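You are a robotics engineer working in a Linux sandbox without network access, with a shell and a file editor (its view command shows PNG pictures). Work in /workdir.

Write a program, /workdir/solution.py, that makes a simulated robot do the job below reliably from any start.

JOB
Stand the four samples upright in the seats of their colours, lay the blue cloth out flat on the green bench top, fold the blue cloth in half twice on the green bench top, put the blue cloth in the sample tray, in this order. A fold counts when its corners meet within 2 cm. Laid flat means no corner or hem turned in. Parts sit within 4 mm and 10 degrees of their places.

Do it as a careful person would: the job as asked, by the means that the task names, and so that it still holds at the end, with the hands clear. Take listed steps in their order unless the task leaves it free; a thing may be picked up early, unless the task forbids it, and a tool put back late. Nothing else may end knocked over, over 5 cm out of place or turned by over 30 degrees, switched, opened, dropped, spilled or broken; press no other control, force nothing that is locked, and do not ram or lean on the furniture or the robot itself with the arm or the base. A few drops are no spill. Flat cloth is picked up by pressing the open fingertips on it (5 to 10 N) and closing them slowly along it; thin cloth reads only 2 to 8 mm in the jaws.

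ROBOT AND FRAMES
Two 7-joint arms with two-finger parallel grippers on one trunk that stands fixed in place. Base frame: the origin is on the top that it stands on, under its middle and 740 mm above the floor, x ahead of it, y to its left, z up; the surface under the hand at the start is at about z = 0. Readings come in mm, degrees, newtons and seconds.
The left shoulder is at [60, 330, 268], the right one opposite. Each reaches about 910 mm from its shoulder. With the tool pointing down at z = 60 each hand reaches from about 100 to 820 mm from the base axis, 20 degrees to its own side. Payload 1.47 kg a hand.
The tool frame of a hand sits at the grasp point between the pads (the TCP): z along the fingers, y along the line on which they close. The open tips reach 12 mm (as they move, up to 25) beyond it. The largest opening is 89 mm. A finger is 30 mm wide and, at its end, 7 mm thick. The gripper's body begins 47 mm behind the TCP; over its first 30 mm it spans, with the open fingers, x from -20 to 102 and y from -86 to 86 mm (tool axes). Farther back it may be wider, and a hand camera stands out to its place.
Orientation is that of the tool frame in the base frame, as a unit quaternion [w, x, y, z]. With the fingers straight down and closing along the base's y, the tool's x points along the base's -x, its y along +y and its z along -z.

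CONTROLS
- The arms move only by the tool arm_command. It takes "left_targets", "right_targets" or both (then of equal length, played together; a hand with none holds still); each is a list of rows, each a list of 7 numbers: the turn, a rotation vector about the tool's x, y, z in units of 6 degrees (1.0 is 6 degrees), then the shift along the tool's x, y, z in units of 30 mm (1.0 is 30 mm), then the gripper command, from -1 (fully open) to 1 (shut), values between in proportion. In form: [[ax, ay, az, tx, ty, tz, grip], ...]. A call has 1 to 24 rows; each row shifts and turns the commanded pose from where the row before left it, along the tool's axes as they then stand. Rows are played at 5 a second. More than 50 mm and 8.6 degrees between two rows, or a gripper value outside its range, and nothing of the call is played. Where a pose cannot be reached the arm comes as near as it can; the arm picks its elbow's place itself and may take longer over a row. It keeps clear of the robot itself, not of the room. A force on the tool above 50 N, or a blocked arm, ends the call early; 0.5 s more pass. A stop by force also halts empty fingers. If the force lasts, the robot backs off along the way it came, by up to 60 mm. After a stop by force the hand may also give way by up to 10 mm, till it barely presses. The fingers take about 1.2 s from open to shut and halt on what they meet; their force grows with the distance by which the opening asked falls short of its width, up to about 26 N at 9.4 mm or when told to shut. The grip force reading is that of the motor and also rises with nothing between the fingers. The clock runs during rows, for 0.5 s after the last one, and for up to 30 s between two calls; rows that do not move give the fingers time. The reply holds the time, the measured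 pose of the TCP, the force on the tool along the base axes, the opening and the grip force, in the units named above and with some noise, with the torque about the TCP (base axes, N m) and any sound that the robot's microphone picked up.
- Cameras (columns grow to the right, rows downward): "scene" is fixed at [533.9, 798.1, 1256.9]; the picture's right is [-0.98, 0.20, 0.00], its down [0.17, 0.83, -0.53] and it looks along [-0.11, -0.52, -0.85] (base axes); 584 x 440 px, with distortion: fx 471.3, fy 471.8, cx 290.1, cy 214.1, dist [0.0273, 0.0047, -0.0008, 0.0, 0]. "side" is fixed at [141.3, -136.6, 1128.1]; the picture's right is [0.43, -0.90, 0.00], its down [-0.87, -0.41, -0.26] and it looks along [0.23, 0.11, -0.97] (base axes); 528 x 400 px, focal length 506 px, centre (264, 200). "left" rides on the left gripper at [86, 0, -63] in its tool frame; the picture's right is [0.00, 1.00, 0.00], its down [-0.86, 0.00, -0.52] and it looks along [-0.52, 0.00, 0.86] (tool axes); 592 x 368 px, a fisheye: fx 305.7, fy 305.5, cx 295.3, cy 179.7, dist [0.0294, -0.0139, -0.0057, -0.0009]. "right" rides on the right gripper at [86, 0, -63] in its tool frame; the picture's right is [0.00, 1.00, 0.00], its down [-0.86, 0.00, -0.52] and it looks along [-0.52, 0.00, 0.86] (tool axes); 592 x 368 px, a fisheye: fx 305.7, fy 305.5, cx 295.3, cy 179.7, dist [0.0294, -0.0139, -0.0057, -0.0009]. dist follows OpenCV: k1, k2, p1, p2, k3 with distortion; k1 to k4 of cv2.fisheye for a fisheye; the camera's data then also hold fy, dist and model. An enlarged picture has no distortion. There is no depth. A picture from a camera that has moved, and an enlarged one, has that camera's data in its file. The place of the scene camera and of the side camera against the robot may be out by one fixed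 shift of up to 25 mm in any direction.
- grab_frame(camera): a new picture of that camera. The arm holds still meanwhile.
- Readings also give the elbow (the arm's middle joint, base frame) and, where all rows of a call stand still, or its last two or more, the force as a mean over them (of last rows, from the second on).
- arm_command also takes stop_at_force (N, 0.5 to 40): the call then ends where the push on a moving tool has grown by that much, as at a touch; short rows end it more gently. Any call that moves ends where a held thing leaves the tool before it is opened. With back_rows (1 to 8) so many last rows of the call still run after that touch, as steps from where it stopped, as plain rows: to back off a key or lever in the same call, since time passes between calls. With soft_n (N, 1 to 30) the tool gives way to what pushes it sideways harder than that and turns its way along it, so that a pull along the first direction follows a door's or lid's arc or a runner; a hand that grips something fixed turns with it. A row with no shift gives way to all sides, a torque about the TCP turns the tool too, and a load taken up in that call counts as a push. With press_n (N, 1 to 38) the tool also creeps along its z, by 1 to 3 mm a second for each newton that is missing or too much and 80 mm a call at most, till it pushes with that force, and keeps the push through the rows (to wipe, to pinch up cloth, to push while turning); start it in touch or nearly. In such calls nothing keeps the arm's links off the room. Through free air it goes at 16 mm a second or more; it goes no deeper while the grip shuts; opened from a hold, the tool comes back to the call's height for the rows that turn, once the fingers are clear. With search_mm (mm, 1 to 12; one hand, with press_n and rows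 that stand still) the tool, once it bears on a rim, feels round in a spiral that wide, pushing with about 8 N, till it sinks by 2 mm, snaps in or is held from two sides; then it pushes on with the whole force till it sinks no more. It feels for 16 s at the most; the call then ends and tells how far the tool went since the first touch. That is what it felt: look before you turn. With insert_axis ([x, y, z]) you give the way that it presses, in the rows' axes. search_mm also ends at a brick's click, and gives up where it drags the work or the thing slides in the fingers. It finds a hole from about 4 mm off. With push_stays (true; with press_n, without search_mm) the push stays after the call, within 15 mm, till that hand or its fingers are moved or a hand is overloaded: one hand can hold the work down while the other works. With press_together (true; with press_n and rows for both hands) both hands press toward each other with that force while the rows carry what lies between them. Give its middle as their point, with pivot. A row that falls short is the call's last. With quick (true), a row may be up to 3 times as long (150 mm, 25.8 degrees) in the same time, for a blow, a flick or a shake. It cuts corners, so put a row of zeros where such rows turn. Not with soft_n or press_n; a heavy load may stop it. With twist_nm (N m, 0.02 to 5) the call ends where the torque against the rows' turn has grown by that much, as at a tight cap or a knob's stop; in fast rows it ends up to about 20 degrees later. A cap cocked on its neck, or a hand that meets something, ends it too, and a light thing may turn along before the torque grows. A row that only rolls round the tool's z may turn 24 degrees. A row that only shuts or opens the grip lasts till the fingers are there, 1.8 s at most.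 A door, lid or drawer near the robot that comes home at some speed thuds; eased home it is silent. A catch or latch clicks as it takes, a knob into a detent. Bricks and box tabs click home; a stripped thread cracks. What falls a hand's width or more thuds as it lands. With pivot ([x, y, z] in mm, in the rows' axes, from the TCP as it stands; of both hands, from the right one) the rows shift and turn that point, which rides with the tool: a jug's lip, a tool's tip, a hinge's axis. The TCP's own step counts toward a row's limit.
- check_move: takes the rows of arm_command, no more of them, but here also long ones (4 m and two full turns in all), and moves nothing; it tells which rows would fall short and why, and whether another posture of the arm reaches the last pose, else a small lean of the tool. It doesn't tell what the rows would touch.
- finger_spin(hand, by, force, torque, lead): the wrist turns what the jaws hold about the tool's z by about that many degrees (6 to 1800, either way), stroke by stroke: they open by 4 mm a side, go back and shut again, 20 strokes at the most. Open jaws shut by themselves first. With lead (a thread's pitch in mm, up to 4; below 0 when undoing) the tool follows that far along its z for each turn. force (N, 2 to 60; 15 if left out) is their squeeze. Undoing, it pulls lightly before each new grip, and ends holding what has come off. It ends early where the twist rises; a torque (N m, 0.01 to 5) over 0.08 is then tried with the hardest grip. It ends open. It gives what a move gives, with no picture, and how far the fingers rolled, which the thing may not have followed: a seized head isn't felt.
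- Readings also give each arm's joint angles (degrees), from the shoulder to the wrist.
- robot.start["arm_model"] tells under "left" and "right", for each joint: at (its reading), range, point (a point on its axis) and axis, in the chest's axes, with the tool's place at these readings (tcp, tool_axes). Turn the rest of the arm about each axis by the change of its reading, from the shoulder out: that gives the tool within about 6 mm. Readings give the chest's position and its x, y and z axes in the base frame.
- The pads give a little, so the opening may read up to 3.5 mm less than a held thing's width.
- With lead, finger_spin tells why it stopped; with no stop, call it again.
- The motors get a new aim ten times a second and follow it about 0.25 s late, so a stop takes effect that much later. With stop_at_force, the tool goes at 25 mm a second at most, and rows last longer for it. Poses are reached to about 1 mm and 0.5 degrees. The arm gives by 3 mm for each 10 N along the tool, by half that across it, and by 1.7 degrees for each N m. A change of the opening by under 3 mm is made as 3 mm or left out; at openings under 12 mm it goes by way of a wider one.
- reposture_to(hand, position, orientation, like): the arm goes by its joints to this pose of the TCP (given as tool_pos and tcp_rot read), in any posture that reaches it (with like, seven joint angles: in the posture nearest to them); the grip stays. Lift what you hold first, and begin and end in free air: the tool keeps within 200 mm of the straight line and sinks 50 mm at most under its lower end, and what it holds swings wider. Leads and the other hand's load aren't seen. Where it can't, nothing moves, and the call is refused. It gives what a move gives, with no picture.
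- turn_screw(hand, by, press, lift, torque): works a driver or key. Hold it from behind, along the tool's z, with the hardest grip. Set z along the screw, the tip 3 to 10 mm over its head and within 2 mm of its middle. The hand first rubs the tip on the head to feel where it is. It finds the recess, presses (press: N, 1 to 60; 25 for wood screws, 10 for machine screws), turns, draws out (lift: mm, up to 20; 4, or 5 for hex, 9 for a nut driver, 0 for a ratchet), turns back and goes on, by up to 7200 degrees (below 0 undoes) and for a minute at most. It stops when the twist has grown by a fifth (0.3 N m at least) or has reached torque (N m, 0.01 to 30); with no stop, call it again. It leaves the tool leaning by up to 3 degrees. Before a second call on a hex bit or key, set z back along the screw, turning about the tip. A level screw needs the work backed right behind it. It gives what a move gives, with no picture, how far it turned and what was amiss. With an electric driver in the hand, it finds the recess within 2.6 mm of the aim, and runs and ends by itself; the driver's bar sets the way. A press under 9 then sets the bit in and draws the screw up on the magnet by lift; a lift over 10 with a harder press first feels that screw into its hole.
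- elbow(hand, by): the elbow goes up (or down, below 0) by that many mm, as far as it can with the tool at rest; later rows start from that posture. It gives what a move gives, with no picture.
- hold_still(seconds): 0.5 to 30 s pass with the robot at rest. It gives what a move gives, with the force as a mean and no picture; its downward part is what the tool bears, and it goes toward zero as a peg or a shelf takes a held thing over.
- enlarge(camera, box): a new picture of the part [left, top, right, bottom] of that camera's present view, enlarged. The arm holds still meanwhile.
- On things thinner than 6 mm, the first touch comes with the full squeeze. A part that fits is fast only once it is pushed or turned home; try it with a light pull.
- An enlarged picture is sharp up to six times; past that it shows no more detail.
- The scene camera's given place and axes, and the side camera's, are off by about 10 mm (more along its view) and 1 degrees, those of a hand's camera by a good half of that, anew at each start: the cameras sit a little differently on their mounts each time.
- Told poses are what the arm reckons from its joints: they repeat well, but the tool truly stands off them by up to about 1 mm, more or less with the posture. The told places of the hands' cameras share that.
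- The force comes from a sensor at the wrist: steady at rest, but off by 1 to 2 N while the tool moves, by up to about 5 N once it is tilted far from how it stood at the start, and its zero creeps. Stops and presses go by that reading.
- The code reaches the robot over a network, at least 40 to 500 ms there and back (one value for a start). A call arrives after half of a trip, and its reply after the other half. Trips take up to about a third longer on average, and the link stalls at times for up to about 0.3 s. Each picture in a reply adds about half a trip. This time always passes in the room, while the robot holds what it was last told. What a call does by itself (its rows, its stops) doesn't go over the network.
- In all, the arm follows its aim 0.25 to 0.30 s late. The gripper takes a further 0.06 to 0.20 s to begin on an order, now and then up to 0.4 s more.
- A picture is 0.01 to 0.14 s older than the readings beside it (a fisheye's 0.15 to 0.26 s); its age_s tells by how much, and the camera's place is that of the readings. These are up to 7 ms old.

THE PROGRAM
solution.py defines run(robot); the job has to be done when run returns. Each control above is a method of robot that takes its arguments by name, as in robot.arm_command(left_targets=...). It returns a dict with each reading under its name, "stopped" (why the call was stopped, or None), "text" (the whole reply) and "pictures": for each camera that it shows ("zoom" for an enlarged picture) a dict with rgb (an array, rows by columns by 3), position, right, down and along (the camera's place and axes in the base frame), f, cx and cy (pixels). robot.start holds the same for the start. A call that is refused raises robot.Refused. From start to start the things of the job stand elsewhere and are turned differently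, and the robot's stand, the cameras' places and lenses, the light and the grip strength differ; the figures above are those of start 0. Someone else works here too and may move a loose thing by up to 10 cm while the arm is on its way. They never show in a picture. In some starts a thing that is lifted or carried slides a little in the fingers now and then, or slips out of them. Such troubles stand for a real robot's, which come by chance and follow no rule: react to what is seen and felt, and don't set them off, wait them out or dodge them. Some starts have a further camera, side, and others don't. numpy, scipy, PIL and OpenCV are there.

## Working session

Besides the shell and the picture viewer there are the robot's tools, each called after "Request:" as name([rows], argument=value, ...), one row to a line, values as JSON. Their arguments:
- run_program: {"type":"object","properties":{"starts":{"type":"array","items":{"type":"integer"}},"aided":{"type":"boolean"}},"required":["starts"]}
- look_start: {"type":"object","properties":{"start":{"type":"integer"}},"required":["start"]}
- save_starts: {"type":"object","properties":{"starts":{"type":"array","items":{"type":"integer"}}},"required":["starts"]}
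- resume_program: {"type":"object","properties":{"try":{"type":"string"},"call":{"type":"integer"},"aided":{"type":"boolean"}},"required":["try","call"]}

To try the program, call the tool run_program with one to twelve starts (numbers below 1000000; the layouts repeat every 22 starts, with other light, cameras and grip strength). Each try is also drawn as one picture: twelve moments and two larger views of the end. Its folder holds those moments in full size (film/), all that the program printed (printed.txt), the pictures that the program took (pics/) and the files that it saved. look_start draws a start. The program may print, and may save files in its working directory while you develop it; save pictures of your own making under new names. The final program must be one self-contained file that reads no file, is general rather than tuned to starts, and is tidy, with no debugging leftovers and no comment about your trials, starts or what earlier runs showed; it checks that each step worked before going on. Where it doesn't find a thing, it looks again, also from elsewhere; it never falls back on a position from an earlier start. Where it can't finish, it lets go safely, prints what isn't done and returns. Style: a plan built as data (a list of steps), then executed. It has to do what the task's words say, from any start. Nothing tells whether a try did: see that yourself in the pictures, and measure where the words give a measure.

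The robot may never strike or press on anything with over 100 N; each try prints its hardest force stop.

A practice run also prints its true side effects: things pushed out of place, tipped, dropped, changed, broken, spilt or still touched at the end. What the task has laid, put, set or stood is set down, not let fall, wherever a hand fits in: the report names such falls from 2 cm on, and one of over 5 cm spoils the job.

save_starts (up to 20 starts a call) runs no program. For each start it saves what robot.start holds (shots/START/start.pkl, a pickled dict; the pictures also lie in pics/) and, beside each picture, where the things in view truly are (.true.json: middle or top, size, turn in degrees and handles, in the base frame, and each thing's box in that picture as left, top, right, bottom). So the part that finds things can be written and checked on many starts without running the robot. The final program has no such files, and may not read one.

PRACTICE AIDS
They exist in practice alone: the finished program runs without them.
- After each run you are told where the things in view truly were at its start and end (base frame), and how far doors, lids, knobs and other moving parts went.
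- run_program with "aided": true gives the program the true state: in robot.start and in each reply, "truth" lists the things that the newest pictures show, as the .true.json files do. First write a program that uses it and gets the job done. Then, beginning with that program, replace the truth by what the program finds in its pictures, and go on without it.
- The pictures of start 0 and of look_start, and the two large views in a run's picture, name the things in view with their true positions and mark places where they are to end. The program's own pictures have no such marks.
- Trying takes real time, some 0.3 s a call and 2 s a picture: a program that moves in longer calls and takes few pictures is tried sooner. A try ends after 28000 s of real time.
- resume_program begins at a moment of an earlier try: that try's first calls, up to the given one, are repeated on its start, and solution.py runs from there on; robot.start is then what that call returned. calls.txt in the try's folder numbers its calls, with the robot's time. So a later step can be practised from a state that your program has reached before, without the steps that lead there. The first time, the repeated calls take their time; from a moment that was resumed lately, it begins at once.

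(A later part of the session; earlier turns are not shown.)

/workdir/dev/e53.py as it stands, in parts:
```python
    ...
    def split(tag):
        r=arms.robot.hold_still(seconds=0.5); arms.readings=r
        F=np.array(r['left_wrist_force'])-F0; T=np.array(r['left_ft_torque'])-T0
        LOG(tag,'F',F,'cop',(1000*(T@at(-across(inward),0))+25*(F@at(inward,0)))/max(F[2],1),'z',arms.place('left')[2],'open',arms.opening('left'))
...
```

Request:
run_program(starts=[82,83,86,87,88,89,90,91])

```text
start 82: the program ran to its end; ended at 684 s after 300 calls; force stops 0; side effects: none; picture: runs/127_start82/film.png
truly, at the start (base frame, mm): green handle middle [92.0, 682.0, 30.0], turned 107.0 degrees; red runner middle [184.0, 705.0, 20.0], turned 107.0 degrees; brass ferrule middle [215.0, 621.0, 27.0], turned 107.0 degrees; black end cap middle [123.0, 597.0, 16.0], turned 107.0 degrees; blue cloth middle [183.0, -162.0, 22.0], its own corners [[167.0, -187.0, 1.0], [266.0, -264.0, 14.0], [246.0, -202.0, 54.0], [48.0, -87.0, 2.0]], 22% lying open; green bench top top [345.0, 195.0, 0.0], turned -90.0 degrees; sample tray top [135.0, 643.0, 4.0], turned 107.0 degrees; sample tray middle [164.0, 652.0, 14.0], turned 107.0 degrees
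truly, at the end (base frame, mm): green handle middle [313.0, 606.0, 31.0], turned 107.0 degrees; red runner middle [296.0, 661.0, 21.0], turned 106.0 degrees; brass ferrule middle [280.0, 717.0, 28.0], turned 105.0 degrees; black end cap middle [265.0, 773.0, 17.0], turned 106.0 degrees; blue cloth middle [142.0, 653.0, 12.0], its own corners [[177.0, 731.0, 5.0], [196.0, 751.0, 5.0], [209.0, 750.0, 5.0], [196.0, 721.0, 39.0]], 24% lying open; green bench top top [345.0, 195.0, 0.0], turned -90.0 degrees; sample tray top [135.0, 644.0, 4.0], turned 106.0 degrees; sample tray middle [164.0, 653.0, 14.0], turned 106.0 degrees
Done.

start 83: the program ran to its end; ended at 2074 s after 995 calls; force stops 0; side effects: none; picture: runs/127_start83/film.png
truly, at the start (base frame, mm): green handle middle [414.0, 417.0, 30.0], turned -75.0 degrees; red runner middle [320.0, 398.0, 20.0], turned -76.0 degrees; brass ferrule middle [293.0, 484.0, 27.0], turned -75.0 degrees; black end cap middle [386.0, 503.0, 16.0], turned -75.0 degrees; blue cloth middle [185.0, -157.0, 23.0], its own corners [[192.0, -152.0, 1.0], [260.0, -250.0, 26.0], [202.0, -231.0, 47.0], [85.0, -96.0, 1.0]], 23% lying open; green bench top top [345.0, 195.0, 0.0], turned -90.0 degrees; sample tray top [372.0, 458.0, 4.0], turned -75.0 degrees; sample tray middle [343.0, 450.0, 14.0], turned -75.0 degrees
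truly, at the end (base frame, mm): green handle middle [195.0, 503.0, 31.0], turned -78.0 degrees; red runner middle [209.0, 446.0, 21.0], turned -77.0 degrees; brass ferrule middle [223.0, 391.0, 28.0], turned -76.0 degrees; black end cap middle [235.0, 334.0, 17.0], turned -77.0 degrees; blue cloth middle [375.0, -1.0, 2.0], its own corners [[557.0, -175.0, 1.0], [548.0, 109.0, 9.0], [192.0, 169.0, 10.0], [205.0, -109.0, 30.0]], 96% lying open; green bench top top [345.0, 195.0, 0.0], turned -90.0 degrees; sample tray top [371.0, 456.0, 4.0], turned -76.0 degrees; sample tray middle [342.0, 449.0, 14.0], turned -76.0 degrees
Could not lay the cloth flat: the cloth does not lie flat
Could not lay the cloth flat: the cloth does not lie flat
Could not lay the cloth flat: the cloth does not lie flat
Could not lay the cloth flat: the cloth does not lie flat
Not done: lay the cloth flat; fold the cloth once; fold the cloth again; check the tray; put the cloth in the tray; check the cloth in the tray; check the samples

start 86: the program ran to its end; ended at 2033 s after 952 calls; force stops 0; side effects: none; picture: runs/127_start86/film.png
truly, at the start (base frame, mm): green handle middle [385.0, 370.0, 30.0], turned -76.0 degrees; red runner middle [292.0, 351.0, 20.0], turned -76.0 degrees; brass ferrule middle [265.0, 437.0, 27.0], turned -76.0 degrees; black end cap middle [358.0, 456.0, 16.0], turned -76.0 degrees; blue cloth middle [174.0, -207.0, 25.0], its own corners [[166.0, -215.0, 1.0], [244.0, -291.0, 18.0], [228.0, -221.0, 85.0], [31.0, -154.0, 1.0]], 22% lying open; green bench top top [345.0, 95.0, 0.0], turned -90.0 degrees; sample tray top [344.0, 411.0, 4.0], turned -76.0 degrees; sample tray middle [315.0, 404.0, 14.0], turned -76.0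 degrees
truly, at the end (base frame, mm): green handle middle [167.0, 455.0, 31.0], turned -77.0 degrees; red runner middle [182.0, 399.0, 21.0], turned -77.0 degrees; brass ferrule middle [195.0, 343.0, 28.0], turned -76.0 degrees; black end cap middle [209.0, 286.0, 17.0], turned -77.0 degrees; blue cloth middle [517.0, -124.0, 5.0], its own corners [[587.0, -346.0, 1.0], [411.0, -167.0, 23.0], [551.0, 115.0, 8.0], [393.0, -92.0, 21.0]], 49% lying open; green bench top top [345.0, 95.0, 0.0], turned -90.0 degrees; sample tray top [343.0, 410.0, 4.0], turned -76.0 degrees; sample tray middle [314.0, 403.0, 14.0], turned -76.0 degrees
Could not lay the cloth flat: the cloth does not lie flat
Could not lay the cloth flat: the cloth does not lie flat
Could not lay the cloth flat: the cloth does not lie flat
Could not lay the cloth flat: the cloth does not lie flat
Not done: lay the cloth flat; fold the cloth once; fold the cloth again; check the tray; put the cloth in the tray; check the cloth in the tray; check the samples

start 87: the program ran to its end; ended at 651 s after 272 calls; force stops 0; side effects: none; picture: runs/127_start87/film.png
truly, at the start (base frame, mm): green handle middle [241.0, 446.0, 30.0], turned 135.0 degrees; red runner middle [312.0, 510.0, 20.0], turned 135.0 degrees; brass ferrule middle [379.0, 450.0, 27.0], turned 135.0 degrees; black end cap middle [309.0, 386.0, 16.0], turned 135.0 degrees; blue cloth middle [185.0, -211.0, 24.0], its own corners [[196.0, -216.0, 6.0], [215.0, -322.0, 15.0], [186.0, -304.0, 19.0], [61.0, -114.0, 2.0]], 26% lying open; green bench top top [345.0, 95.0, 0.0], turned -90.0 degrees; sample tray top [298.0, 432.0, 4.0], turned 135.0 degrees; sample tray middle [319.0, 453.0, 14.0],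 turned 135.0 degrees
truly, at the end (base frame, mm): green handle middle [472.0, 483.0, 31.0], turned 136.0 degrees; red runner middle [432.0, 524.0, 21.0], turned 132.0 degrees; brass ferrule middle [391.0, 566.0, 28.0], turned 132.0 degrees; black end cap middle [350.0, 606.0, 17.0], turned 132.0 degrees; blue cloth middle [291.0, 434.0, 12.0], its own corners [[286.0, 344.0, 5.0], [307.0, 333.0, 5.0], [298.0, 317.0, 24.0], [297.0, 326.0, 32.0]], 23% lying open; green bench top top [345.0, 95.0, 0.0], turned -90.0 degrees; sample tray top [298.0, 432.0, 4.0], turned 135.0 degrees; sample tray middle [319.0, 453.0, 14.0], turned 135.0 degrees
Done.

start 88: the program ran to its end; ended at 2063 s after 926 calls; force stops 0; side effects: none; picture: runs/127_start88/film.png
truly, at the start (base frame, mm): green handle middle [409.0, 406.0, 30.0], turned -18.0 degrees; red runner middle [374.0, 317.0, 20.0], turned -18.0 degrees; brass ferrule middle [287.0, 341.0, 27.0], turned -18.0 degrees; black end cap middle [322.0, 429.0, 16.0], turned -18.0 degrees; blue cloth middle [226.0, -231.0, 23.0], its own corners [[221.0, -230.0, 1.0], [271.0, -331.0, 24.0], [280.0, -272.0, 63.0], [128.0, -118.0, 2.0]], 22% lying open; green bench top top [345.0, 95.0, 0.0], turned -90.0 degrees; sample tray top [352.0, 393.0, 4.0], turned -18.0 degrees; sample tray middle [343.0, 365.0, 14.0], turned -18.0 degrees
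truly, at the end (base frame, mm): green handle middle [219.0, 269.0, 31.0], turned -20.0 degrees; red runner middle [274.0, 250.0, 21.0], turned -19.0 degrees; brass ferrule middle [329.0, 232.0, 28.0], turned -19.0 degrees; black end cap middle [384.0, 214.0, 17.0], turned -34.0 degrees; blue cloth middle [344.0, 381.0, 13.0], its own corners [[399.0, 296.0, 5.0], [398.0, 293.0, 5.0], [401.0, 288.0, 5.0], [397.0, 301.0, 19.0]], 22% lying open; green bench top top [345.0, 95.0, 0.0], turned -90.0 degrees; sample tray top [352.0, 393.0, 4.0], turned -18.0 degrees; sample tray middle [343.0, 365.0, 14.0], turned -18.0 degrees
Could not fold the cloth once: the fold's corners do not meet
Could not fold the cloth once: the fold's corners do not meet
Done.

start 89: the program ran to its end; ended at 668 s after 281 calls; force stops 0; side effects: none; picture: runs/127_start89/film.png
truly, at the start (base frame, mm): green handle middle [107.0, 534.0, 30.0], turned -170.0 degrees; red runner middle [96.0, 629.0, 20.0], turned -171.0 degrees; brass ferrule middle [184.0, 648.0, 27.0], turned -170.0 degrees; black end cap middle [195.0, 554.0, 16.0], turned -170.0 degrees; blue cloth middle [177.0, -124.0, 20.0], its own corners [[197.0, -102.0, 3.0], [241.0, -237.0, 3.0], [203.0, -192.0, 41.0], [73.0, 0.0, 1.0]], 28% lying open; green bench top top [345.0, 195.0, 0.0], turned -90.0 degrees; sample tray top [151.0, 572.0, 4.0], turned -170.0 degrees; sample tray middle [146.0, 602.0, 14.0], turned -170.0 degrees
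truly, at the end (base frame, mm): green handle middle [208.0, 744.0, 31.0], turned -172.0 degrees; red runner middle [150.0, 735.0, 21.0], turned -170.0 degrees; brass ferrule middle [93.0, 726.0, 28.0], turned -168.0 degrees; black end cap middle [35.0, 717.0, 17.0], turned -171.0 degrees; blue cloth middle [150.0, 552.0, 13.0], its own corners [[236.0, 514.0, 5.0], [221.0, 519.0, 6.0], [244.0, 498.0, 14.0], [233.0, 513.0, 24.0]], 23% lying open; green bench top top [345.0, 195.0, 0.0], turned -90.0 degrees; sample tray top [146.0, 572.0, 4.0], turned -171.0 degrees; sample tray middle [142.0, 602.0, 14.0], turned -171.0 degrees
Done.

start 90: the program ran to its end; ended at 2009 s after 985 calls; force stops 0; side effects: none; picture: runs/127_start90/film.png
truly, at the start (base frame, mm): green handle middle [154.0, 689.0, 30.0], turned 38.0 degrees; red runner middle [209.0, 612.0, 20.0], turned 38.0 degrees; brass ferrule middle [141.0, 552.0, 27.0], turned 38.0 degrees; black end cap middle [86.0, 630.0, 16.0], turned 38.0 degrees; blue cloth middle [229.0, -89.0, 20.0], its own corners [[209.0, -85.0, 1.0], [250.0, -206.0, 5.0], [254.0, -166.0, 41.0], [125.0, 22.0, 2.0]], 26% lying open; green bench top top [345.0, 245.0, 0.0], turned -90.0 degrees; sample tray top [133.0, 635.0, 4.0], turned 38.0 degrees; sample tray middle [152.0, 611.0, 14.0], turned 38.0 degrees
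truly, at the end (base frame, mm): green handle middle [165.0, 456.0, 31.0], turned 36.0 degrees; red runner middle [210.0, 492.0, 21.0], turned 37.0 degrees; brass ferrule middle [256.0, 528.0, 28.0], turned 37.0 degrees; black end cap middle [301.0, 564.0, 17.0], turned 38.0 degrees; blue cloth middle [510.0, -83.0, 5.0], its own corners [[458.0, -311.0, 1.0], [492.0, -202.0, 4.0], [555.0, 130.0, 18.0], [389.0, 20.0, 1.0]], 61% lying open; green bench top top [345.0, 245.0, 0.0], turned -90.0 degrees; sample tray top [133.0, 635.0, 4.0], turned 38.0 degrees
Could not fold the cloth once: the fold's corners do not meet
Could not fold the cloth once: the fold's corners do not meet
Could not fold the cloth once: the fold's corners do not meet
Could not lay the cloth flat: the cloth does not lie flat
Not done: lay the cloth flat; fold the cloth once; fold the cloth again; check the tray; put the cloth in the tray; check the cloth in the tray; check the samples

start 91: the program ran to its end; ended at 2007 s after 867 calls; force stops 0; side effects: none; picture: runs/127_start91/film.png
truly, at the start (base frame, mm): green handle middle [58.0, 554.0, 30.0], turned -161.0 degrees; red runner middle [31.0, 646.0, 20.0], turned -161.0 degrees; brass ferrule middle [114.0, 680.0, 27.0], turned -161.0 degrees; black end cap middle [141.0, 589.0, 16.0], turned -161.0 degrees; blue cloth middle [171.0, -41.0, 23.0], its own corners [[192.0, -47.0, 9.0], [187.0, -146.0, 29.0], [211.0, -95.0, 53.0], [71.0, 73.0, 2.0]], 23% lying open; green bench top top [295.0, 245.0, 0.0], turned -90.0 degrees; sample tray top [95.0, 599.0, 4.0], turned -161.0 degrees; sample tray middle [85.0, 627.0, 14.0], turned -161.0 degrees
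truly, at the end (base frame, mm): green handle middle [125.0, 779.0, 31.0], turned -163.0 degrees; red runner middle [71.0, 760.0, 21.0], turned -160.0 degrees; brass ferrule middle [15.0, 741.0, 28.0], turned -160.0 degrees; black end cap middle [-39.0, 722.0, 17.0], turned -160.0 degrees; blue cloth middle [556.0, -94.0, 7.0], its own corners [[562.0, -178.0, 4.0], [443.0, -169.0, 32.0], [565.0, 147.0, 5.0], [508.0, -84.0, 5.0]], 43% lying open; green bench top top [295.0, 245.0, 0.0], turned -90.0 degrees; sample tray top [95.0, 599.0, 4.0], turned -161.0 degrees
Could not fold the cloth once: the fold's corners do not meet
Could not fold the cloth once: the fold's corners do not meet
Could not lay the cloth flat: the cloth does not lie flat
Could not lay the cloth flat: the cloth does not lie flat
Not done: lay the cloth flat; fold the cloth once; fold the cloth again; check the tray; put the cloth in the tray; check the cloth in the tray; check the samples
```

```bash
cd /workdir; for s in 82 83 86 87 88 89 90 91; do echo "== $s $(grep -c squeezed runs/127_start$s/log.txt) sq; $(tail -1 runs/127_start$s/log.txt)"; grep -E "STEP (lay|fold)|TROUBLE|FOLD|TRAY|width" runs/127_start$s/log.txt | cut -c1-120 | head -22; done; grep -h -B1 -A1 squeezed runs/127_start8[26]/log.txt | head -40 | cut -c1-120
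```

```text
== 82 0 sq; #300 END real 1563
#90 STEP lay the cloth flat t204
#226 STEP fold the cloth once t508
#242 FOLD [0.80,1.33,-3.4,8.0] 2.3 [2.8,0.52,5.0,9.2] 0 
#242 STEP fold the cloth again t542
#265 FOLD [-3.2,4.5,-0.49,1.83] 2.1 [5.2,2.5,1.43,2.7] 21 
#275 FOLD [-3.8,4.5,0.20,2.0] 2.0 [3.7,2.7,0.51,2.8] 23 
#284 width 61.3
#297 TRAY [-17.3,-14.3,-0.19,0.26] 7.9 [8.7,0.88,3.7,3.6] 157 [83.4,111] 
== 83 9 sq; #995 END real 4491
#90 STEP lay the cloth flat t191
#987 TROUBLE lay the cloth flat the cloth does not lie flat 
#989 STEP lay the cloth flat t2068
#989 TROUBLE lay the cloth flat the cloth does not lie flat 
#991 STEP lay the cloth flat t2070
#991 TROUBLE lay the cloth flat the cloth does not lie flat 
#993 STEP lay the cloth flat t2072
#993 TROUBLE lay the cloth flat the cloth does not lie flat 
== 86 3 sq; #952 END real 5425
#135 STEP lay the cloth flat t278
#944 TROUBLE lay the cloth flat the cloth does not lie flat 
#946 STEP lay the cloth flat t2027
#946 TROUBLE lay the cloth flat the cloth does not lie flat 
#948 STEP lay the cloth flat t2029
#948 TROUBLE lay the cloth flat the cloth does not lie flat 
#950 STEP lay the cloth flat t2031
#950 TROUBLE lay the cloth flat the cloth does not lie flat 
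== 87 0 sq; #272 END real 1502
#96 STEP lay the cloth flat t223
#189 STEP fold the cloth once t438
#214 FOLD [-1.59,-2.2,0.72,8.1] 3.7 [3.6,3.5,3.3,8.5] 0 
#214 STEP fold the cloth again t503
#237 FOLD [1.32,-4.7,-2.6,2.9] 2.4 [4.7,3.0,2.9,3.7] 0 
#247 FOLD [1.80,-4.4,-2.7,2.9] 2.6 [4.8,3.0,3.1,3.8] 0 
#256 width 36.2
#269 TRAY [2.6,-2.4,-15.8,-7.5] 13.6 [3.4,8.4,16.8,3.8] 99 [101,102] 
== 88 3 sq; #926 END real 4508
#147 STEP lay the cloth flat t310
#371 STEP fold the cloth once t798
#388 FOLD [324,193,-1.44,-55.0] 296 [8.1,338,9.0,9.7] 1312 
#388 TROUBLE fold the cloth once the fold's corners do not meet 
#390 STEP lay the cloth flat t852
#618 STEP fold the cloth once t1369
#634 FOLD [-1.01,0.66,-1.78,14.7] 11.7 [5.2,1.96,2.6,15.5] 690 
#634 TROUBLE fold the cloth once the fold's corners do not meet 
#636 STEP lay the cloth flat t1411
#840 STEP fold the cloth once t1865
#857 FOLD [-3.4,-4.6,-2.2,4.2] 3.7 [3.9,4.7,0.34,8.1] 0 
#857 STEP fold the cloth again t1904
#893 FOLD [-4.0,0.67,-2.6,3.4] 1.99 [0.85,1.00,2.6,2.6] 0 
#901 FOLD [-3.7,0.98,-2.8,2.7] 1.87 [0.91,1.47,3.2,1.61] 0 
#910 width 50.5
#923 TRAY [-19.6,-17.7,4.1,0.53] 23.8 [33.9,3.6,1.04,4.0] 136 [102,117] 
== 89 1 sq; #281 END real 1612
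#92 STEP lay the cloth flat t230
#206 STEP fold the cloth once t481
#222 FOLD [0.29,0.64,-2.7,4.4] 4.0 [1.92,0.67,2.9,10.6] 0 
#222 STEP fold the cloth again t522
#245 FOLD [0.00,0.00,-0.00,0.00] 1.65 [2.1,2.1,3.0,3.0] 13 
#255 FOLD [0.00,0.32,0.00,-0.53] 1.60 [2.1,2.1,3.0,2.5] 13 
#265 width 28.4
#278 TRAY [3.7,3.8,-8.0,-39.0] 5.9 [1.80,7.1,8.8,5.1] 39 [97.2,122] 
== 90 6 sq; #985 END real 4386
#85 STEP lay the cloth flat t163
#252 STEP fold the cloth once t500
#269 FOLD [12.0,-143,46.6,-153] 54.8 [5.7,1.59,68.1,35.8] 2485 
#269 TROUBLE fold the cloth once the fold's corners do not meet 
#271 STEP lay the cloth flat t540
#475 STEP fold the cloth once t957
#492 FOLD [-5.0,-0.38,0.12,15.6] 9.0 [17.8,1.38,0.69,4.4] 251 
#492 TROUBLE fold the cloth once the fold's corners do not meet 
#494 STEP lay the cloth flat t1001
#828 STEP fold the cloth once t1674
#845 FOLD [-1.80,-2.4,0.97,7.3] 5.0 [7.0,3.1,0.57,3.4] 159 
#845 TROUBLE fold the cloth once the fold's corners do not meet 
#847 STEP lay the cloth flat t1716
#983 TROUBLE lay the cloth flat the cloth does not lie flat 
== 91 3 sq; #867 END real 4980
#89 STEP lay the cloth flat t196
#215 STEP fold the cloth once t496
#231 FOLD [-0.65,-2.2,-1.37,11.5] 5.0 [6.8,0.41,2.1,8.7] 2 
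#231 TROUBLE fold the cloth once the fold's corners do not meet 
#233 STEP lay the cloth flat t537
#403 STEP fold the cloth once t931
#420 FOLD [-0.29,-3.3,-5.5,2.4] 10.2 [4.1,1.91,0.29,12.4] 29 
#420 TROUBLE fold the cloth once the fold's corners do not meet 
#422 STEP lay the cloth flat t976
#863 TROUBLE lay the cloth flat the cloth does not lie flat 
#865 STEP lay the cloth flat t2005
#865 TROUBLE lay the cloth flat the cloth does not lie flat 
#418 pinched t884 ([203,116,26],[-1,0,6],2.5) ([212,-117,26],[-2,0,8],10.1)
#419 squeezed t887 ([213,-118,26],[0,-1,6],10.1)
#420 squeezed t890 ([212,-119,27],[0,0,0],2.0)
#421   lay False 234 339
--
#510 pinched t1091 ([322,126,26],[-1,0,7],9.2) ([317,-108,26],[-2,0,6],2.0)
#511 squeezed t1099 ([320,128,26],[1,-1,1],2.0)
#512   lay False 235 339
```

```bash
cd /workdir; sed -n '/STEP lay/,$p' runs/127_start83/log.txt | grep -vE "stroked|squeezed" | awk '/ look /{printf "\n%s %s",$1,$3; next} /quad/{printf " %s %s %s b%s d%s",$3,$4,$5,$6,$7; next} /TOUCH/{printf " %s%s",$3,$4; next} /pinched/{n=split($0,a,"],"); printf " p"; for(i=3;i<=n;i+=2) printf "%s/", substr(a[i],1,3); next} /HEM|ENDS|DRAG|FLIP/{printf " %s %s",$2,$3; next} /STOPPED/{printf " STOP"; next} /lay /{printf " %s",substr($3,1,1)}' | cut -c1-200 | head -75
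```

```text
 l
#95 0.23 p12./
#114 0.28 DRAG  p1.5/
#130 0.36 ENDS 384
#137 0.36 p5.5/
#153 0.40 ENDS 373
#160 0.40 p2.0/
#176 0.36 ENDS 326 p2.9/2.4/ T
#195 0.42 DRAG  p2.4/
#211 0.56 HEM 255
#218 0.56 p3.3/
#234 0.40 HEM 346 p2.0/6.8/ F
#251 0.48 DRAG  p2.4/
#267 0.39 ENDS 386
#274 0.39 p4.0/
#290 0.39 ENDS 411
#297 0.39 p8.4/
#313 0.35 DRAG  p2.0/
#329 0.37 ENDS 422 p5.3/2.9/ T
#346 0.48 ENDS 305 p2.9/2.9/ T STOP STOP STOP
#365 0.38 ENDS 380
#378 0.38 p2.4/
#394 0.44 DRAG  p2.9/
#410 0.38 HEM 286 p12./2.9/ F
#430 0.85 HEM 253 p2.0/2.0/ T
#447 0.95 [7.5,4.1,4.7,9.0] [33.0,0.58,31.5,0.65] [5.3,0.00,29.3,0.00] b17.6 d3.8 tug0
#458 0.91 [34.6,-3.5,0.25,26.8] [15.6,2.8,30.8,0.66] [9.4,0.00,42.4,0.00] b12.7 d27.8 [34.6,-3.5,0.25,26.8] [15.6,2.8,30.8,0.66] [9.4,0.00,42.4,0.00] b12.7 d27.8 HEM 336 p2.0/2.4/ T
#476 0.95 [2.5,10.7,8.1,0.68] [1.59,27.5,5.7,33.9] [0.00,44.6,0.00,16.6] b15.6 d4.0 smooth_corner3
#488 0.99 [0.85,5.0,3.9,-0.37] [0.68,27.7,4.6,19.5] [0.00,47.8,0.00,9.4] b8.2 d1.44 smooth_corner1
#500 0.99 [1.24,4.0,0.26,1.35] [0.58,24.8,5.9,20.6] [0.00,49.2,0.00,9.4] b6.0 d0.39 [1.24,4.0,0.26,1.35] [0.58,24.8,5.9,20.6] [0.00,49.2,0.00,9.4] b6.0 d0.39 HEM 353 p2.0/2.0/ F
#516 0.98 [5.2,8.8,-0.96,2.3] [0.72,15.8,4.8,24.2] [0.00,9.0,0.00,10.8] b8.6 d8.0 tug2
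#526 0.99 [4.9,5.3,-4.4,1.36] [1.36,15.7,2.5,21.9] [0.00,0.83,0.00,16.6] b6.1 d7.8 smooth_corner3
#538 0.98 [2.7,2.3,0.19,5.7] [0.69,16.5,2.7,21.2] [0.00,2.2,0.00,3.1] b4.0 d11.9 smooth_corner1
#550 0.99 [3.2,2.6,-2.4,4.0] [0.57,16.5,2.5,22.9] [0.00,8.1,0.00,10.8] b5.7 d6.2 [3.2,2.6,-2.4,4.0] [0.57,16.5,2.5,22.9] [0.00,8.1,0.00,10.8] b5.7 d6.2 FLIP  p2.0/2.0/ F
#568 0.99 [-0.14,2.7,5.1,-2.7] [0.58,25.9,2.7,27.9] [0.00,6.2,0.00,50.1] b14.2 d5.4 tug2
#581 0.99 [1.80,1.06,-0.33,-0.84] [1.13,26.9,2.8,24.3] [0.00,3.5,0.00,48.3] b14.5 d3.0 smooth_corner1
#595 1.01 [-0.18,-2.2,0.55,-0.97] [1.00,7.4,2.1,24.6] [0.00,3.1,0.00,38.3] b6.2 d1.21 smooth_corner3
#601 1.01 [-0.18,-1.66,1.25,-2.0] [0.03,7.8,2.8,23.7] [0.00,4.4,0.00,42.8] b5.4 d0.30 [-0.18,-1.66,1.25,-2.0] [0.03,7.8,2.8,23.7] [0.00,4.4,0.00,42.8] b5.4 d0.30 HEM 312 p1.5/2.0/ F
#620 1.00 [0.96,1.05,2.7,-4.6] [1.13,8.4,2.5,27.0] [0.00,9.0,0.00,49.6] b9.1 d4.9 tug2
#633 1.01 [1.54,-1.44,-0.91,-2.9] [0.93,9.1,3.4,23.9] [0.00,11.7,0.00,39.7] b5.2 d5.1 smooth_corner3
#639 1.01 [1.54,-1.27,-0.81,-3.2] [0.83,9.5,3.1,24.4] [0.00,12.1,0.00,33.8] b6.0 d4.7 smooth_corner1
#654 1.01 [-0.42,-1.05,0.39,-2.2] [0.37,5.4,3.1,24.2] [0.00,0.00,0.00,34.7] b5.7 d2.2 [-0.42,-1.05,0.39,-2.2] [0.37,5.4,3.1,24.2] [0.00,0.00,0.00,34.7] b5.7 d2.2 FLIP  p2.0/2.0/ T
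#673 0.99 [-0.13,-1.09,7.0,-1.36] [25.9,4.8,6.1,1.06] [37.0,0.00,0.00,0.00] b9.9 d5.3 tug0
#684 1.00 [-1.46,-2.1,4.0,-2.6] [24.7,2.7,6.1,1.09] [19.8,0.00,0.00,0.00] b14.0 d4.9 smooth_corner0
#696 1.00 [-1.65,-1.82,3.7,-1.16] [23.4,2.3,6.1,1.57] [11.7,0.00,0.00,0.00] b8.8 d5.4 [-1.65,-1.82,3.7,-1.16] [23.4,2.3,6.1,1.57] [11.7,0.00,0.00,0.00] b8.8 d5.4 HEM 306 p2.0/2.0/ T
#715 0.98 [1.72,-10.8,0.44,19.2] [23.2,3.6,25.1,1.54] [9.9,0.00,0.00,0.00] b18.3 d13.9 tug0
#728 0.99 [2.5,-5.1,1.99,6.9] [20.9,3.2,12.6,0.77] [12.6,0.00,0.00,0.00] b11.4 d13.2 smooth_corner0
#740 0.99 [3.6,-5.4,0.89,3.1] [20.9,3.4,12.5,0.97] [6.7,0.00,0.00,0.00] b10.7 d8.0 [3.6,-5.4,0.89,3.1] [20.9,3.4,12.5,0.97] [6.7,0.00,0.00,0.00] b10.7 d8.0 FLIP  p2.0/2.4/ F
#759 0.98 [3.9,8.7,0.06,-4.8] [3.2,17.3,2.9,27.6] [0.00,11.7,0.00,44.6] b9.1 d16.8 tug2
#772 1.00 [2.1,-0.35,-2.4,-2.9] [1.05,24.0,3.4,24.0] [0.00,14.4,0.00,26.1] b11.4 d8.2 smooth_corner1
#785 1.01 [0.65,-0.09,-1.43,-2.6] [0.79,3.7,2.3,24.5] [0.00,0.00,0.00,25.7] b4.8 d3.7 smooth_corner3
#791 1.01 [0.71,-0.56,-1.59,-3.0] [1.32,3.7,2.8,23.9] [0.00,0.00,0.00,36.5] b5.3 d4.1 [0.71,-0.56,-1.59,-3.0] [1.32,3.7,2.8,23.9] [0.00,0.00,0.00,36.5] b5.3 d4.1 HEM 312 p1.5/6.8/ F
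#810 1.00 [-2.0,4.4,1.83,-8.1] [2.2,18.6,1.75,27.7] [0.00,13.0,0.00,50.5] b10.1 d10.9 tug2
#823 1.01 [0.18,0.54,-2.0,-5.7] [1.58,7.8,2.6,24.5] [0.00,0.00,0.00,37.0] b5.8 d9.7 smooth_corner3
#829 1.01 [0.15,0.32,-2.1,-5.4] [1.81,7.9,2.8,24.1] [0.00,0.00,0.00,36.1] b5.5 d10.5 [0.15,0.32,-2.1,-5.4] [1.81,7.9,2.8,24.1] [0.00,0.00,0.00,36.1] b5.5 d10.5 FLIP  p2.9/2.4/ T
#848 1.00 [-0.87,5.5,0.47,-2.1] [25.6,2.3,9.8,1.57] [26.6,0.00,1.73,0.00] b9.7 d7.6 tug0
#859 1.01 [-1.96,0.92,0.08,-1.17] [25.3,2.6,8.0,0.63] [14.8,0.00,0.00,0.00] b9.3 d3.7 smooth_corner0
#871 1.01 [-1.62,1.39,-0.26,-0.89] [22.5,3.1,7.6,1.13] [12.1,0.00,0.00,0.00] b7.2 d4.7 [-1.62,1.39,-0.26,-0.89] [22.5,3.1,7.6,1.13] [12.1,0.00,0.00,0.00] b7.2 d4.7 HEM 309 p2.0/8.8/ T
#888 0.98 [-2.9,-7.9,6.6,19.1] [28.7,3.8,11.3,2.3] [9.0,0.00,0.00,0.00] b14.5 d15.4 tug0
#901 1.00 [-1.40,-2.4,3.2,1.77] [26.8,1.66,6.4,0.49] [22.5,0.00,0.00,0.00] b11.9 d4.6 smooth_corner0
#913 1.00 [-2.2,-2.4,3.2,1.56] [23.0,2.5,5.6,0.91] [12.1,0.00,0.00,0.00] b8.5 d5.6 [-2.2,-2.4,3.2,1.56] [23.0,2.5,5.6,0.91] [12.1,0.00,0.00,0.00] b8.5 d5.6 FLIP  p2.0/9.9/ F
#935 0.98 [7.3,-3.0,-1.37,3.1] [0.79,24.4,2.6,28.7] [0.00,7.2,0.00,40.1] b14.9 d2.3 tug2
#948 1.00 [3.8,-6.0,-4.5,-0.20] [1.82,26.9,2.6,27.8] [0.00,6.2,0.00,33.8] b16.0 d4.4 smooth_corner3
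#960 1.00 [0.97,-6.4,-0.80,4.8] [0.39,28.0,2.5,24.7] [0.00,7.6,0.00,32.0] b16.6 d2.8 smooth_corner1
#975 1.00 [-0.15,-2.6,-0.37,3.8] [0.22,5.7,2.4,24.4] [0.00,0.00,0.00,44.2] b7.9 d2.0 [-0.15,-2.6,-0.37,3.8] [0.22,5.7,2.4,24.4] [0.00,0.00,0.00,44.2] b7.9 d2.0 HEM 312 p4.8/2.4/ F l l l l l l l
```

```bash
cd /workdir; cat > dev/sp.sh <<'E'
sed -n '/STEP lay/,$p' runs/$1/log.txt | grep -vE "stroked|squeezed" | awk '/ look /{printf "\n%s %s",$1,$3; q=0; next} /quad/{if(!q)printf " %s %s %s d%s",$3,$4,$5,$7; q=1; next} /TOUCH/{printf " %s%s",substr($3,1,3),$4; next} /pinched/{n=split($0,a,"],"); printf " p"; for(i=3;i<=n;i+=2) printf "%s/", substr(a[i],1,3); next} /HEM|ENDS|DRAG|FLIP/{printf " %s %s",$2,$3; next} /STOPPED/{printf (/left the tool/?" SLIP":" STOP"); next} /short/{printf " short%s",$3; next} /FOLD|TRAY/{printf " %s",$2; next} /  lay /{printf " %s",substr($3,1,1)}' | sed -E 's/([0-9])\.[0-9]+([],])/\1\2/g' | cut -c1-150
E
for s in 86 91; do echo == $s; sh dev/sp.sh 127_start$s; done
```

```text
== 86

#140 0.23 p2.8/
#156 0.30 DRAG  p2.0/
#172 0.46 ENDS 368 p3.1/2.8/ T shortright shortright
#192 0.35 ENDS 363 p2.0/2.8/ T
#211 0.21 ENDS 292 p3.6/2.8/ T
#229 0.42 DRAG  p2.8/
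#245 0.55 HEM 234
#252 0.55 p2.8/
#268 0.38 ENDS 349 p3.1/3.1/ T
#285 0.47 DRAG  p2.5/
#301 0.37 ENDS 450 p3.6/2.0/ T
#317 0.47 ENDS 344 p2.8/2.8/ T
#338 0.71 HEM 309 p2.0/2.8/ F
#357 0.80 HEM 305 p2.0/2.0/ F
#374 0.83 HEM 296 p2.0/2.0/ F
#393 0.84 HEM 310 p2.5/2.5/ F
#412 0.84 HEM 304 p2.5/10./ F
#433 0.84 DRAG  p2.8/
#449 0.59 ENDS 410 p3.6/2.5/ T
#470 0.50 HEM 234 p2.0/2.0/ F
#487 0.84 HEM 261 p2.0/2.0/ T
#504 0.82 HEM 305 p9.2/2.0/ F
#524 0.86 HEM 293 p2.5/5.6/ T
#543 0.83 DRAG  p2.5/
#560 0.43 ENDS 369 p3.6/3.1/ T
#579 0.35 ENDS 287 p2.8/1.7/ T SLIP
#599 0.26 ENDS 290 p3.9/2.8/ T
#619 0.29 DRAG  p2.8/
#637 0.35 ENDS 337 p2.5/2.5/ T
#657 0.49 ENDS 351
#664 0.49 p3.1/
#680 0.47 HEM 301 p2.0/3.9/ T
#699 0.49 DRAG  p2.5/
#715 0.47 ENDS 317 p6.4/3.1/ T
#732 0.69 ENDS 351
#739 0.69 p2.5/
#755 0.50 ENDS 373 p2.5/2.5/ T
#774 0.47 DRAG  p1.7/
#790 0.33 ENDS 419 p3.9/2.8/ T
#807 0.41 ENDS 359
#814 0.41 p2.8/
#830 0.36 ENDS 382
#837 0.36 p3.6/
#853 0.36 ENDS 327
#860 0.36 p4.5/
#876 0.31 DRAG  p3.6/
#892 0.35 DRAG  p3.6/
#908 0.44 ENDS 386
#915 0.44 p2.5/
#931 0.28 ENDS 318 p1.7/4.5/ T
== 91

#94 0.22 p3.1/
#110 0.26 DRAG  p0.0/ p1.4/
#133 0.26 DRAG  p2.0/
#149 0.45 ENDS 413 p1.4/2.4/ SLIP T
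#169 0.23 ENDS 347 p2.4/6.1/ T
#186 0.78 HEM 391 p2.0/10./ F
#205 0.99 [8,-1,-3,5] [3,4,3,2] [0,0,0,0] d6.4 tug2
#215 1.01 [4,-1,-5,1] [1,2,2,1] [0,0,0,0] d5.7 p2.0/2.0/
#231 0.51 FOLD
#238 0.52 p2.4/
#254 0.37 ENDS 342 p4.1/2.4/ T
#272 0.47 ENDS 348
#279 0.47 p3.1/
#295 0.47 ENDS 384 p3.7/4.1/ T
#314 0.45 ENDS 321 p0.0/2.4/ p0.0/ p2.0/ T
#347 0.88 [-1,0,15,30] [23,1,19,49] [0,0,0,0] d32.8 HEM 303 p2.0/2.4/ F
#364 0.97 [1,-4,7,13] [3,20,4,14] [0,0,0,0] d30.7 tug2
#377 0.99 [4,2,4,-3] [2,12,3,8] [0,0,0,0] d9.1 tug1
#389 1.00 [1,-1,-0,3] [0,6,4,7] [0,0,0,0] d6.3 smo1
#403 1.00 [3,0,2,-0] [1,3,3,7] [0,0,0,0] d4.4 p2.0/2.0/
#420 0.49 FOLD
#427 0.50 p3.7/
#443 0.47 HEM 365 p3.1/2.0/ T
#461 0.51 HEM 390 p2.4/4.1/ F
#477 0.53 DRAG  p2.4/
#493 0.39 ENDS 402
#500 0.39 p0.7/ p2.0/
#523 0.41 ENDS 380
#530 0.41 p3.1/
#546 0.34 ENDS 326
#553 0.35 p3.1/
#569 0.27 DRAG  p0.0/ p2.0/
#592 0.37 DRAG  p1.7/
#608 0.37 ENDS 426 p2.0/7.1/ T shortright shortright
#628 0.34 ENDS 361 p2.4/2.0/ T
#647 0.48 ENDS 341
#654 0.48 p0.3/ p2.4/
#677 0.32 ENDS 319
#684 0.32 p2.7/
#700 0.42 ENDS 330
#707 0.42 p2.7/
#723 0.36 ENDS 329 p2.4/3.1/ T
#740 0.44 DRAG  p2.0/
#756 0.40 ENDS 453 p4.4/2.0/ T shortright
#776 0.45 ENDS 326 p2.4/2.0/ T
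#793 0.53 HEM 237 p2.7/2.7/ T
#813 0.59 HEM 260 p2.7/5.1/ T
#832 0.60 HEM 265 p2.4/4.4/ T
#851 0.61 ENDS 384 p2.0/5.1/ T
```

```bash
cd /workdir; for s in 90 88; do echo == $s; sh dev/sp.sh 127_start$s | head -48; done; sed -n '/STEP lay/,$p' runs/127_start83/log.txt | head -24 | cut -c1-150
```

```text
== 90

#90 0.26 p2.2/
#106 0.27 ENDS 331
#113 0.27 p7.9/
#129 0.35 DRAG  p2.5/
#145 0.60 ENDS 450 p2.5/2.5/ T
#162 0.61 HEM 255 p2.2/2.2/ F
#179 0.96 [10,-2,4,7] [0,40,0,7] [0,41,0,0] d14.6 smo1
#194 0.97 [3,0,3,10] [2,44,1,6] [0,45,0,0] d14.4 HEM 303 p2.5/1.4/ T
#213 0.96 [4,-1,7,12] [0,31,3,12] [0,0,0,0] d10.3 tug0 STOP
#226 0.98 [2,-4,5,8] [0,19,1,7] [0,0,0,0] d16.5 smo1
#241 0.98 [4,2,2,4] [0,3,2,8] [0,0,0,0] d10.3 squ0
#252 0.99 [2,0,1,4] [0,1,2,8] [0,0,0,0] d2.6 p2.2/7.2/ SLIP
#269 0.33 FOLD
#276 0.33 p2.9/
#292 0.39 ENDS 367 p2.2/2.9/ T
#311 0.59 HEM 281 p2.2/2.9/ F
#328 0.95 [5,6,8,9] [28,5,4,3] [53,0,0,0] d22.1 smo0
#340 0.98 [3,8,2,-0] [26,2,6,5] [47,0,0,0] d14.9 HEM 299 p2.5/2.2/ T
#358 0.96 [-0,6,11,-1] [5,28,13,39] [0,50,0,41] d8.2 tug0 STOP
#371 0.98 [-1,2,8,-1] [4,30,6,17] [0,47,0,0] d4.2 smo1
#386 0.98 [1,6,6,-5] [4,30,7,18] [0,48,0,14] d7.8 smo3
#398 0.99 [-2,5,5,-0] [5,29,8,1] [0,48,0,0] d9.7 FLIP  p2.5/2.2/ F
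#417 0.98 [8,9,-3,-1] [10,3,31,6] [0,0,47,0] d3.0 smo2 SLIP
#430 0.99 [5,11,-4,-0] [9,3,0,6] [0,0,0,0] d3.7 HEM 310 p2.2/2.2/ T
#449 0.97 [4,2,-1,14] [8,1,16,7] [4,0,6,0] d2.8 tug0
#462 1.00 [0,2,1,-0] [11,1,13,6] [0,0,9,0] d11.1 smo2
#475 1.00 [0,-0,-0,4] [9,1,4,6] [0,0,0,0] d5.9 p7.9/2.2/
#492 0.51 FOLD
#499 0.51 p0.0/ p2.5/
#523 0.43 ENDS 368
#530 0.43 p1.4/
#546 0.38 DRAG  p0.0/ p3.2/
#569 0.45 HEM 279 p4.0/7.2/ F
#586 0.76 HEM 295 p2.5/2.2/ T
#603 0.97 [3,13,3,-0] [5,27,0,21] [0,24,0,0] d2.9 smo1
#618 0.98 [3,6,0,-1] [4,24,0,9] [0,0,0,0] d14.2 HEM 355 p2.5/2.2/ T
#635 0.95 [0,12,2,16] [25,0,9,3] [0,0,4,0] d13.5 tug0
#645 1.00 [-3,-0,2,0] [24,0,6,7] [22,0,0,0] d10.7 smo0
#657 0.99 [-2,0,-0,6] [21,1,7,7] [19,0,0,0] d14.2 FLIP  p2.5/2.2/ F
#675 0.93 [-2,41,-1,7] [20,5,1,4] [0,0,11,0] d49.2 HEM 361 p2.9/7.6/ T
#692 0.96 [1,-1,9,8] [10,21,2,17] [0,0,0,0] d15.4 smo1 SLIP
#706 0.99 [0,4,-3,5] [9,2,1,14] [0,0,0,0] d11.1 smo3
#718 0.82 HEM 311 p2.2/2.5/ T shortright shortright shortright shortright shortright
#739 0.73 HEM 252 p2.9/2.2/ F
#758 0.96 [1,21,-0,-0] [19,18,13,1] [0,0,0,0] d5.1 smo0
#770 0.98 [1,10,-2,-3] [2,20,18,3] [0,0,0,0] d7.7 smo1
#785 0.98 [8,11,-3,0] [2,0,19,3] [0,0,0,0] d3.6 smo2
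== 88

#152 0.24 p8.0/
#168 0.28 DRAG  p1.5/
#184 0.49 ENDS 444
#191 0.49 p8.4/
#207 0.30 ENDS 295 p2.0/3.6/ T
#226 0.47 DRAG  p6.4/
#242 0.39 HEM 262 p2.8/2.4/ T
#259 0.70 HEM 313 p2.0/2.0/ T
#276 0.87 HEM 322 p2.0/2.0/ F
#292 0.83 HEM 334 p2.0/2.0/ T
#309 0.93 [3,3,15,19] [5,9,5,29] [0,0,0,28] d7.7 smo3 SLIP
#321 0.92 [9,8,11,23] [1,10,4,25] [0,1,0,30] d5.5 smo1
#333 0.93 [7,7,12,24] [1,4,3,25] [0,0,0,30] d8.6 HEM 381 p2.0/2.0/ F
#349 0.97 [7,9,1,3] [12,2,0,1] [0,0,0,0] d13.2 tug2
#361 0.99 [2,2,1,3] [2,6,0,0] [0,0,0,0] d13.8 squ0
#371 1.00 [-0,3,-1,2] [2,4,1,1] [0,0,0,0] d5.6 p8.0/2.0/ SLIP
#388 0.50 FOLD
#395 0.43 p2.0/
#411 0.28 ENDS 299 p2.8/6.4/ T
#430 0.21 DRAG  p1.5/
#446 0.34 DRAG  p4.3/
#462 0.51 ENDS 429 p2.8/2.0/ T
#481 0.60 HEM 320 p2.4/2.0/ F
#497 0.94 [12,18,9,2] [7,16,2,18] [0,21,0,0] d10.2 tug2
#509 0.96 [10,4,5,4] [3,28,1,14] [0,31,0,0] d18.6 smo1
#521 0.97 [9,3,5,5] [3,1,0,14] [0,0,0,0] d21.1 smo3
#533 0.97 [9,5,4,7] [2,0,2,5] [0,0,0,0] d20.4 tug0 STOP
#546 0.95 [34,-1,3,6] [1,3,4,10] [0,0,0,0] d36.8 HEM 387 p2.8/2.0/ T
#562 0.96 [6,15,3,0] [2,2,0,16] [0,0,0,0] d26.6 tug0
#572 0.98 [3,3,4,6] [1,1,2,8] [0,0,0,0] d14.3 tug2
#582 0.98 [4,2,3,6] [1,2,1,2] [0,0,0,0] d13.5 squ0
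#592 0.99 [2,2,1,5] [3,1,2,1] [0,0,0,0] d1.16 HEM 391 p4.1/2.0/ F
#608 0.98 [2,7,0,3] [5,10,3,3] [0,0,0,0] d0.75 tug2
#618 0.99 [5,3,-3,3] [4,6,3,3] [0,0,0,0] d1.50 p6.0/2.0/
#634 0.51 FOLD
#641 0.43 p2.0/
#657 0.30 ENDS 292 p3.6/2.8/ T
#676 0.54 HEM 228 p2.8/3.6/ F
#694 0.53 HEM 271 p2.8/10./ T
#714 0.53 HEM 235 p2.0/2.0/ F shortleft shortleft shortleft
#736 0.64 HEM 258 p2.4/2.4/ F
#755 0.95 [2,22,6,1] [2,15,4,11] [0,9,0,4] d17.0 tug2
#766 0.98 [3,6,2,-0] [1,27,3,5] [0,26,0,0] d9.2 smo1
#779 0.97 [5,12,0,2] [2,25,3,6] [0,46,0,0] d7.9 HEM 303 p2.4/2.0/ T
#796 0.96 [1,9,11,1] [1,18,8,8] [0,0,0,0] d1.83 tug0
#807 0.98 [-1,5,10,-0] [0,14,5,6] [0,0,0,0] d0.34 smo1
#820 0.98 [2,6,7,-1] [1,2,6,8] [0,0,0,0] d2.7 tug1
#90 STEP lay the cloth flat t191
#95 look 0.23 None
#100 pinched t209 ([201,-145,31],[2,-1,7],12.1)
#101 squeezed t212 ([201,-144,31],[0,-2,5],12.1)
#102 squeezed t215 ([200,-145,30],[0,-1,4],11.7)
#103 squeezed t218 ([200,-145,31],[0,0,2],11.7)
#114 look 0.28 None
#114 DRAG 
#119 pinched t252 ([428,-207,27],[-2,0,7],1.50)
#130 look 0.36 None
#130 ENDS 384  
#137 look 0.36 None
#142 pinched t296 ([526,-204,28],[0,-2,7],5.5)
#153 look 0.40 None
#153 ENDS 373  
#160 look 0.40 None
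#165 pinched t339 ([528,-290,27],[-1,-2,7],2.0)
#176 look 0.36 None
#176 ENDS 326  
#181 pinched t373 ([383,-69,27],[1,2,7],2.9) ([566,-247,27],[0,-2,7],2.4)
#183 stretched t379 ([369,82,406],[0,-2,0],2.4) ([371,-222,407],[0,1,0],2.4)
#183   lay True 298 385
#188 RELAX right (-105,-55.3,102,108,58.9,69.9,139)
#190 RELAXED (-0.40,-23.9,0.40,115,0.00,88.6,-0.20) None
```

```bash
cd /workdir; ls; wc -l src/*; cat build.sh
```

```text
build.sh
dev
pics
runs
shots
solution.py
src
start0
v
  162 src/a_base.py
  189 src/b_arms.py
  142 src/c_tray.py
  301 src/d_samples.py
  158 src/e_shape.py
  611 src/f_cloth.py
   55 src/g_plan.py
   58 src/hook.py
 1676 total
# sh build.sh [trial.py]  -> development solution.py ; sh build.sh final -> tidy solution.py
cd /workdir
if [ "$1" = final ]; then cat src/[a-g]_*.py | grep -v '#dev$' > solution.py
else cat src/[a-g]_*.py $1 src/hook.py > solution.py; fi
python -c "compile(open('solution.py').read(),'s','exec')"
```

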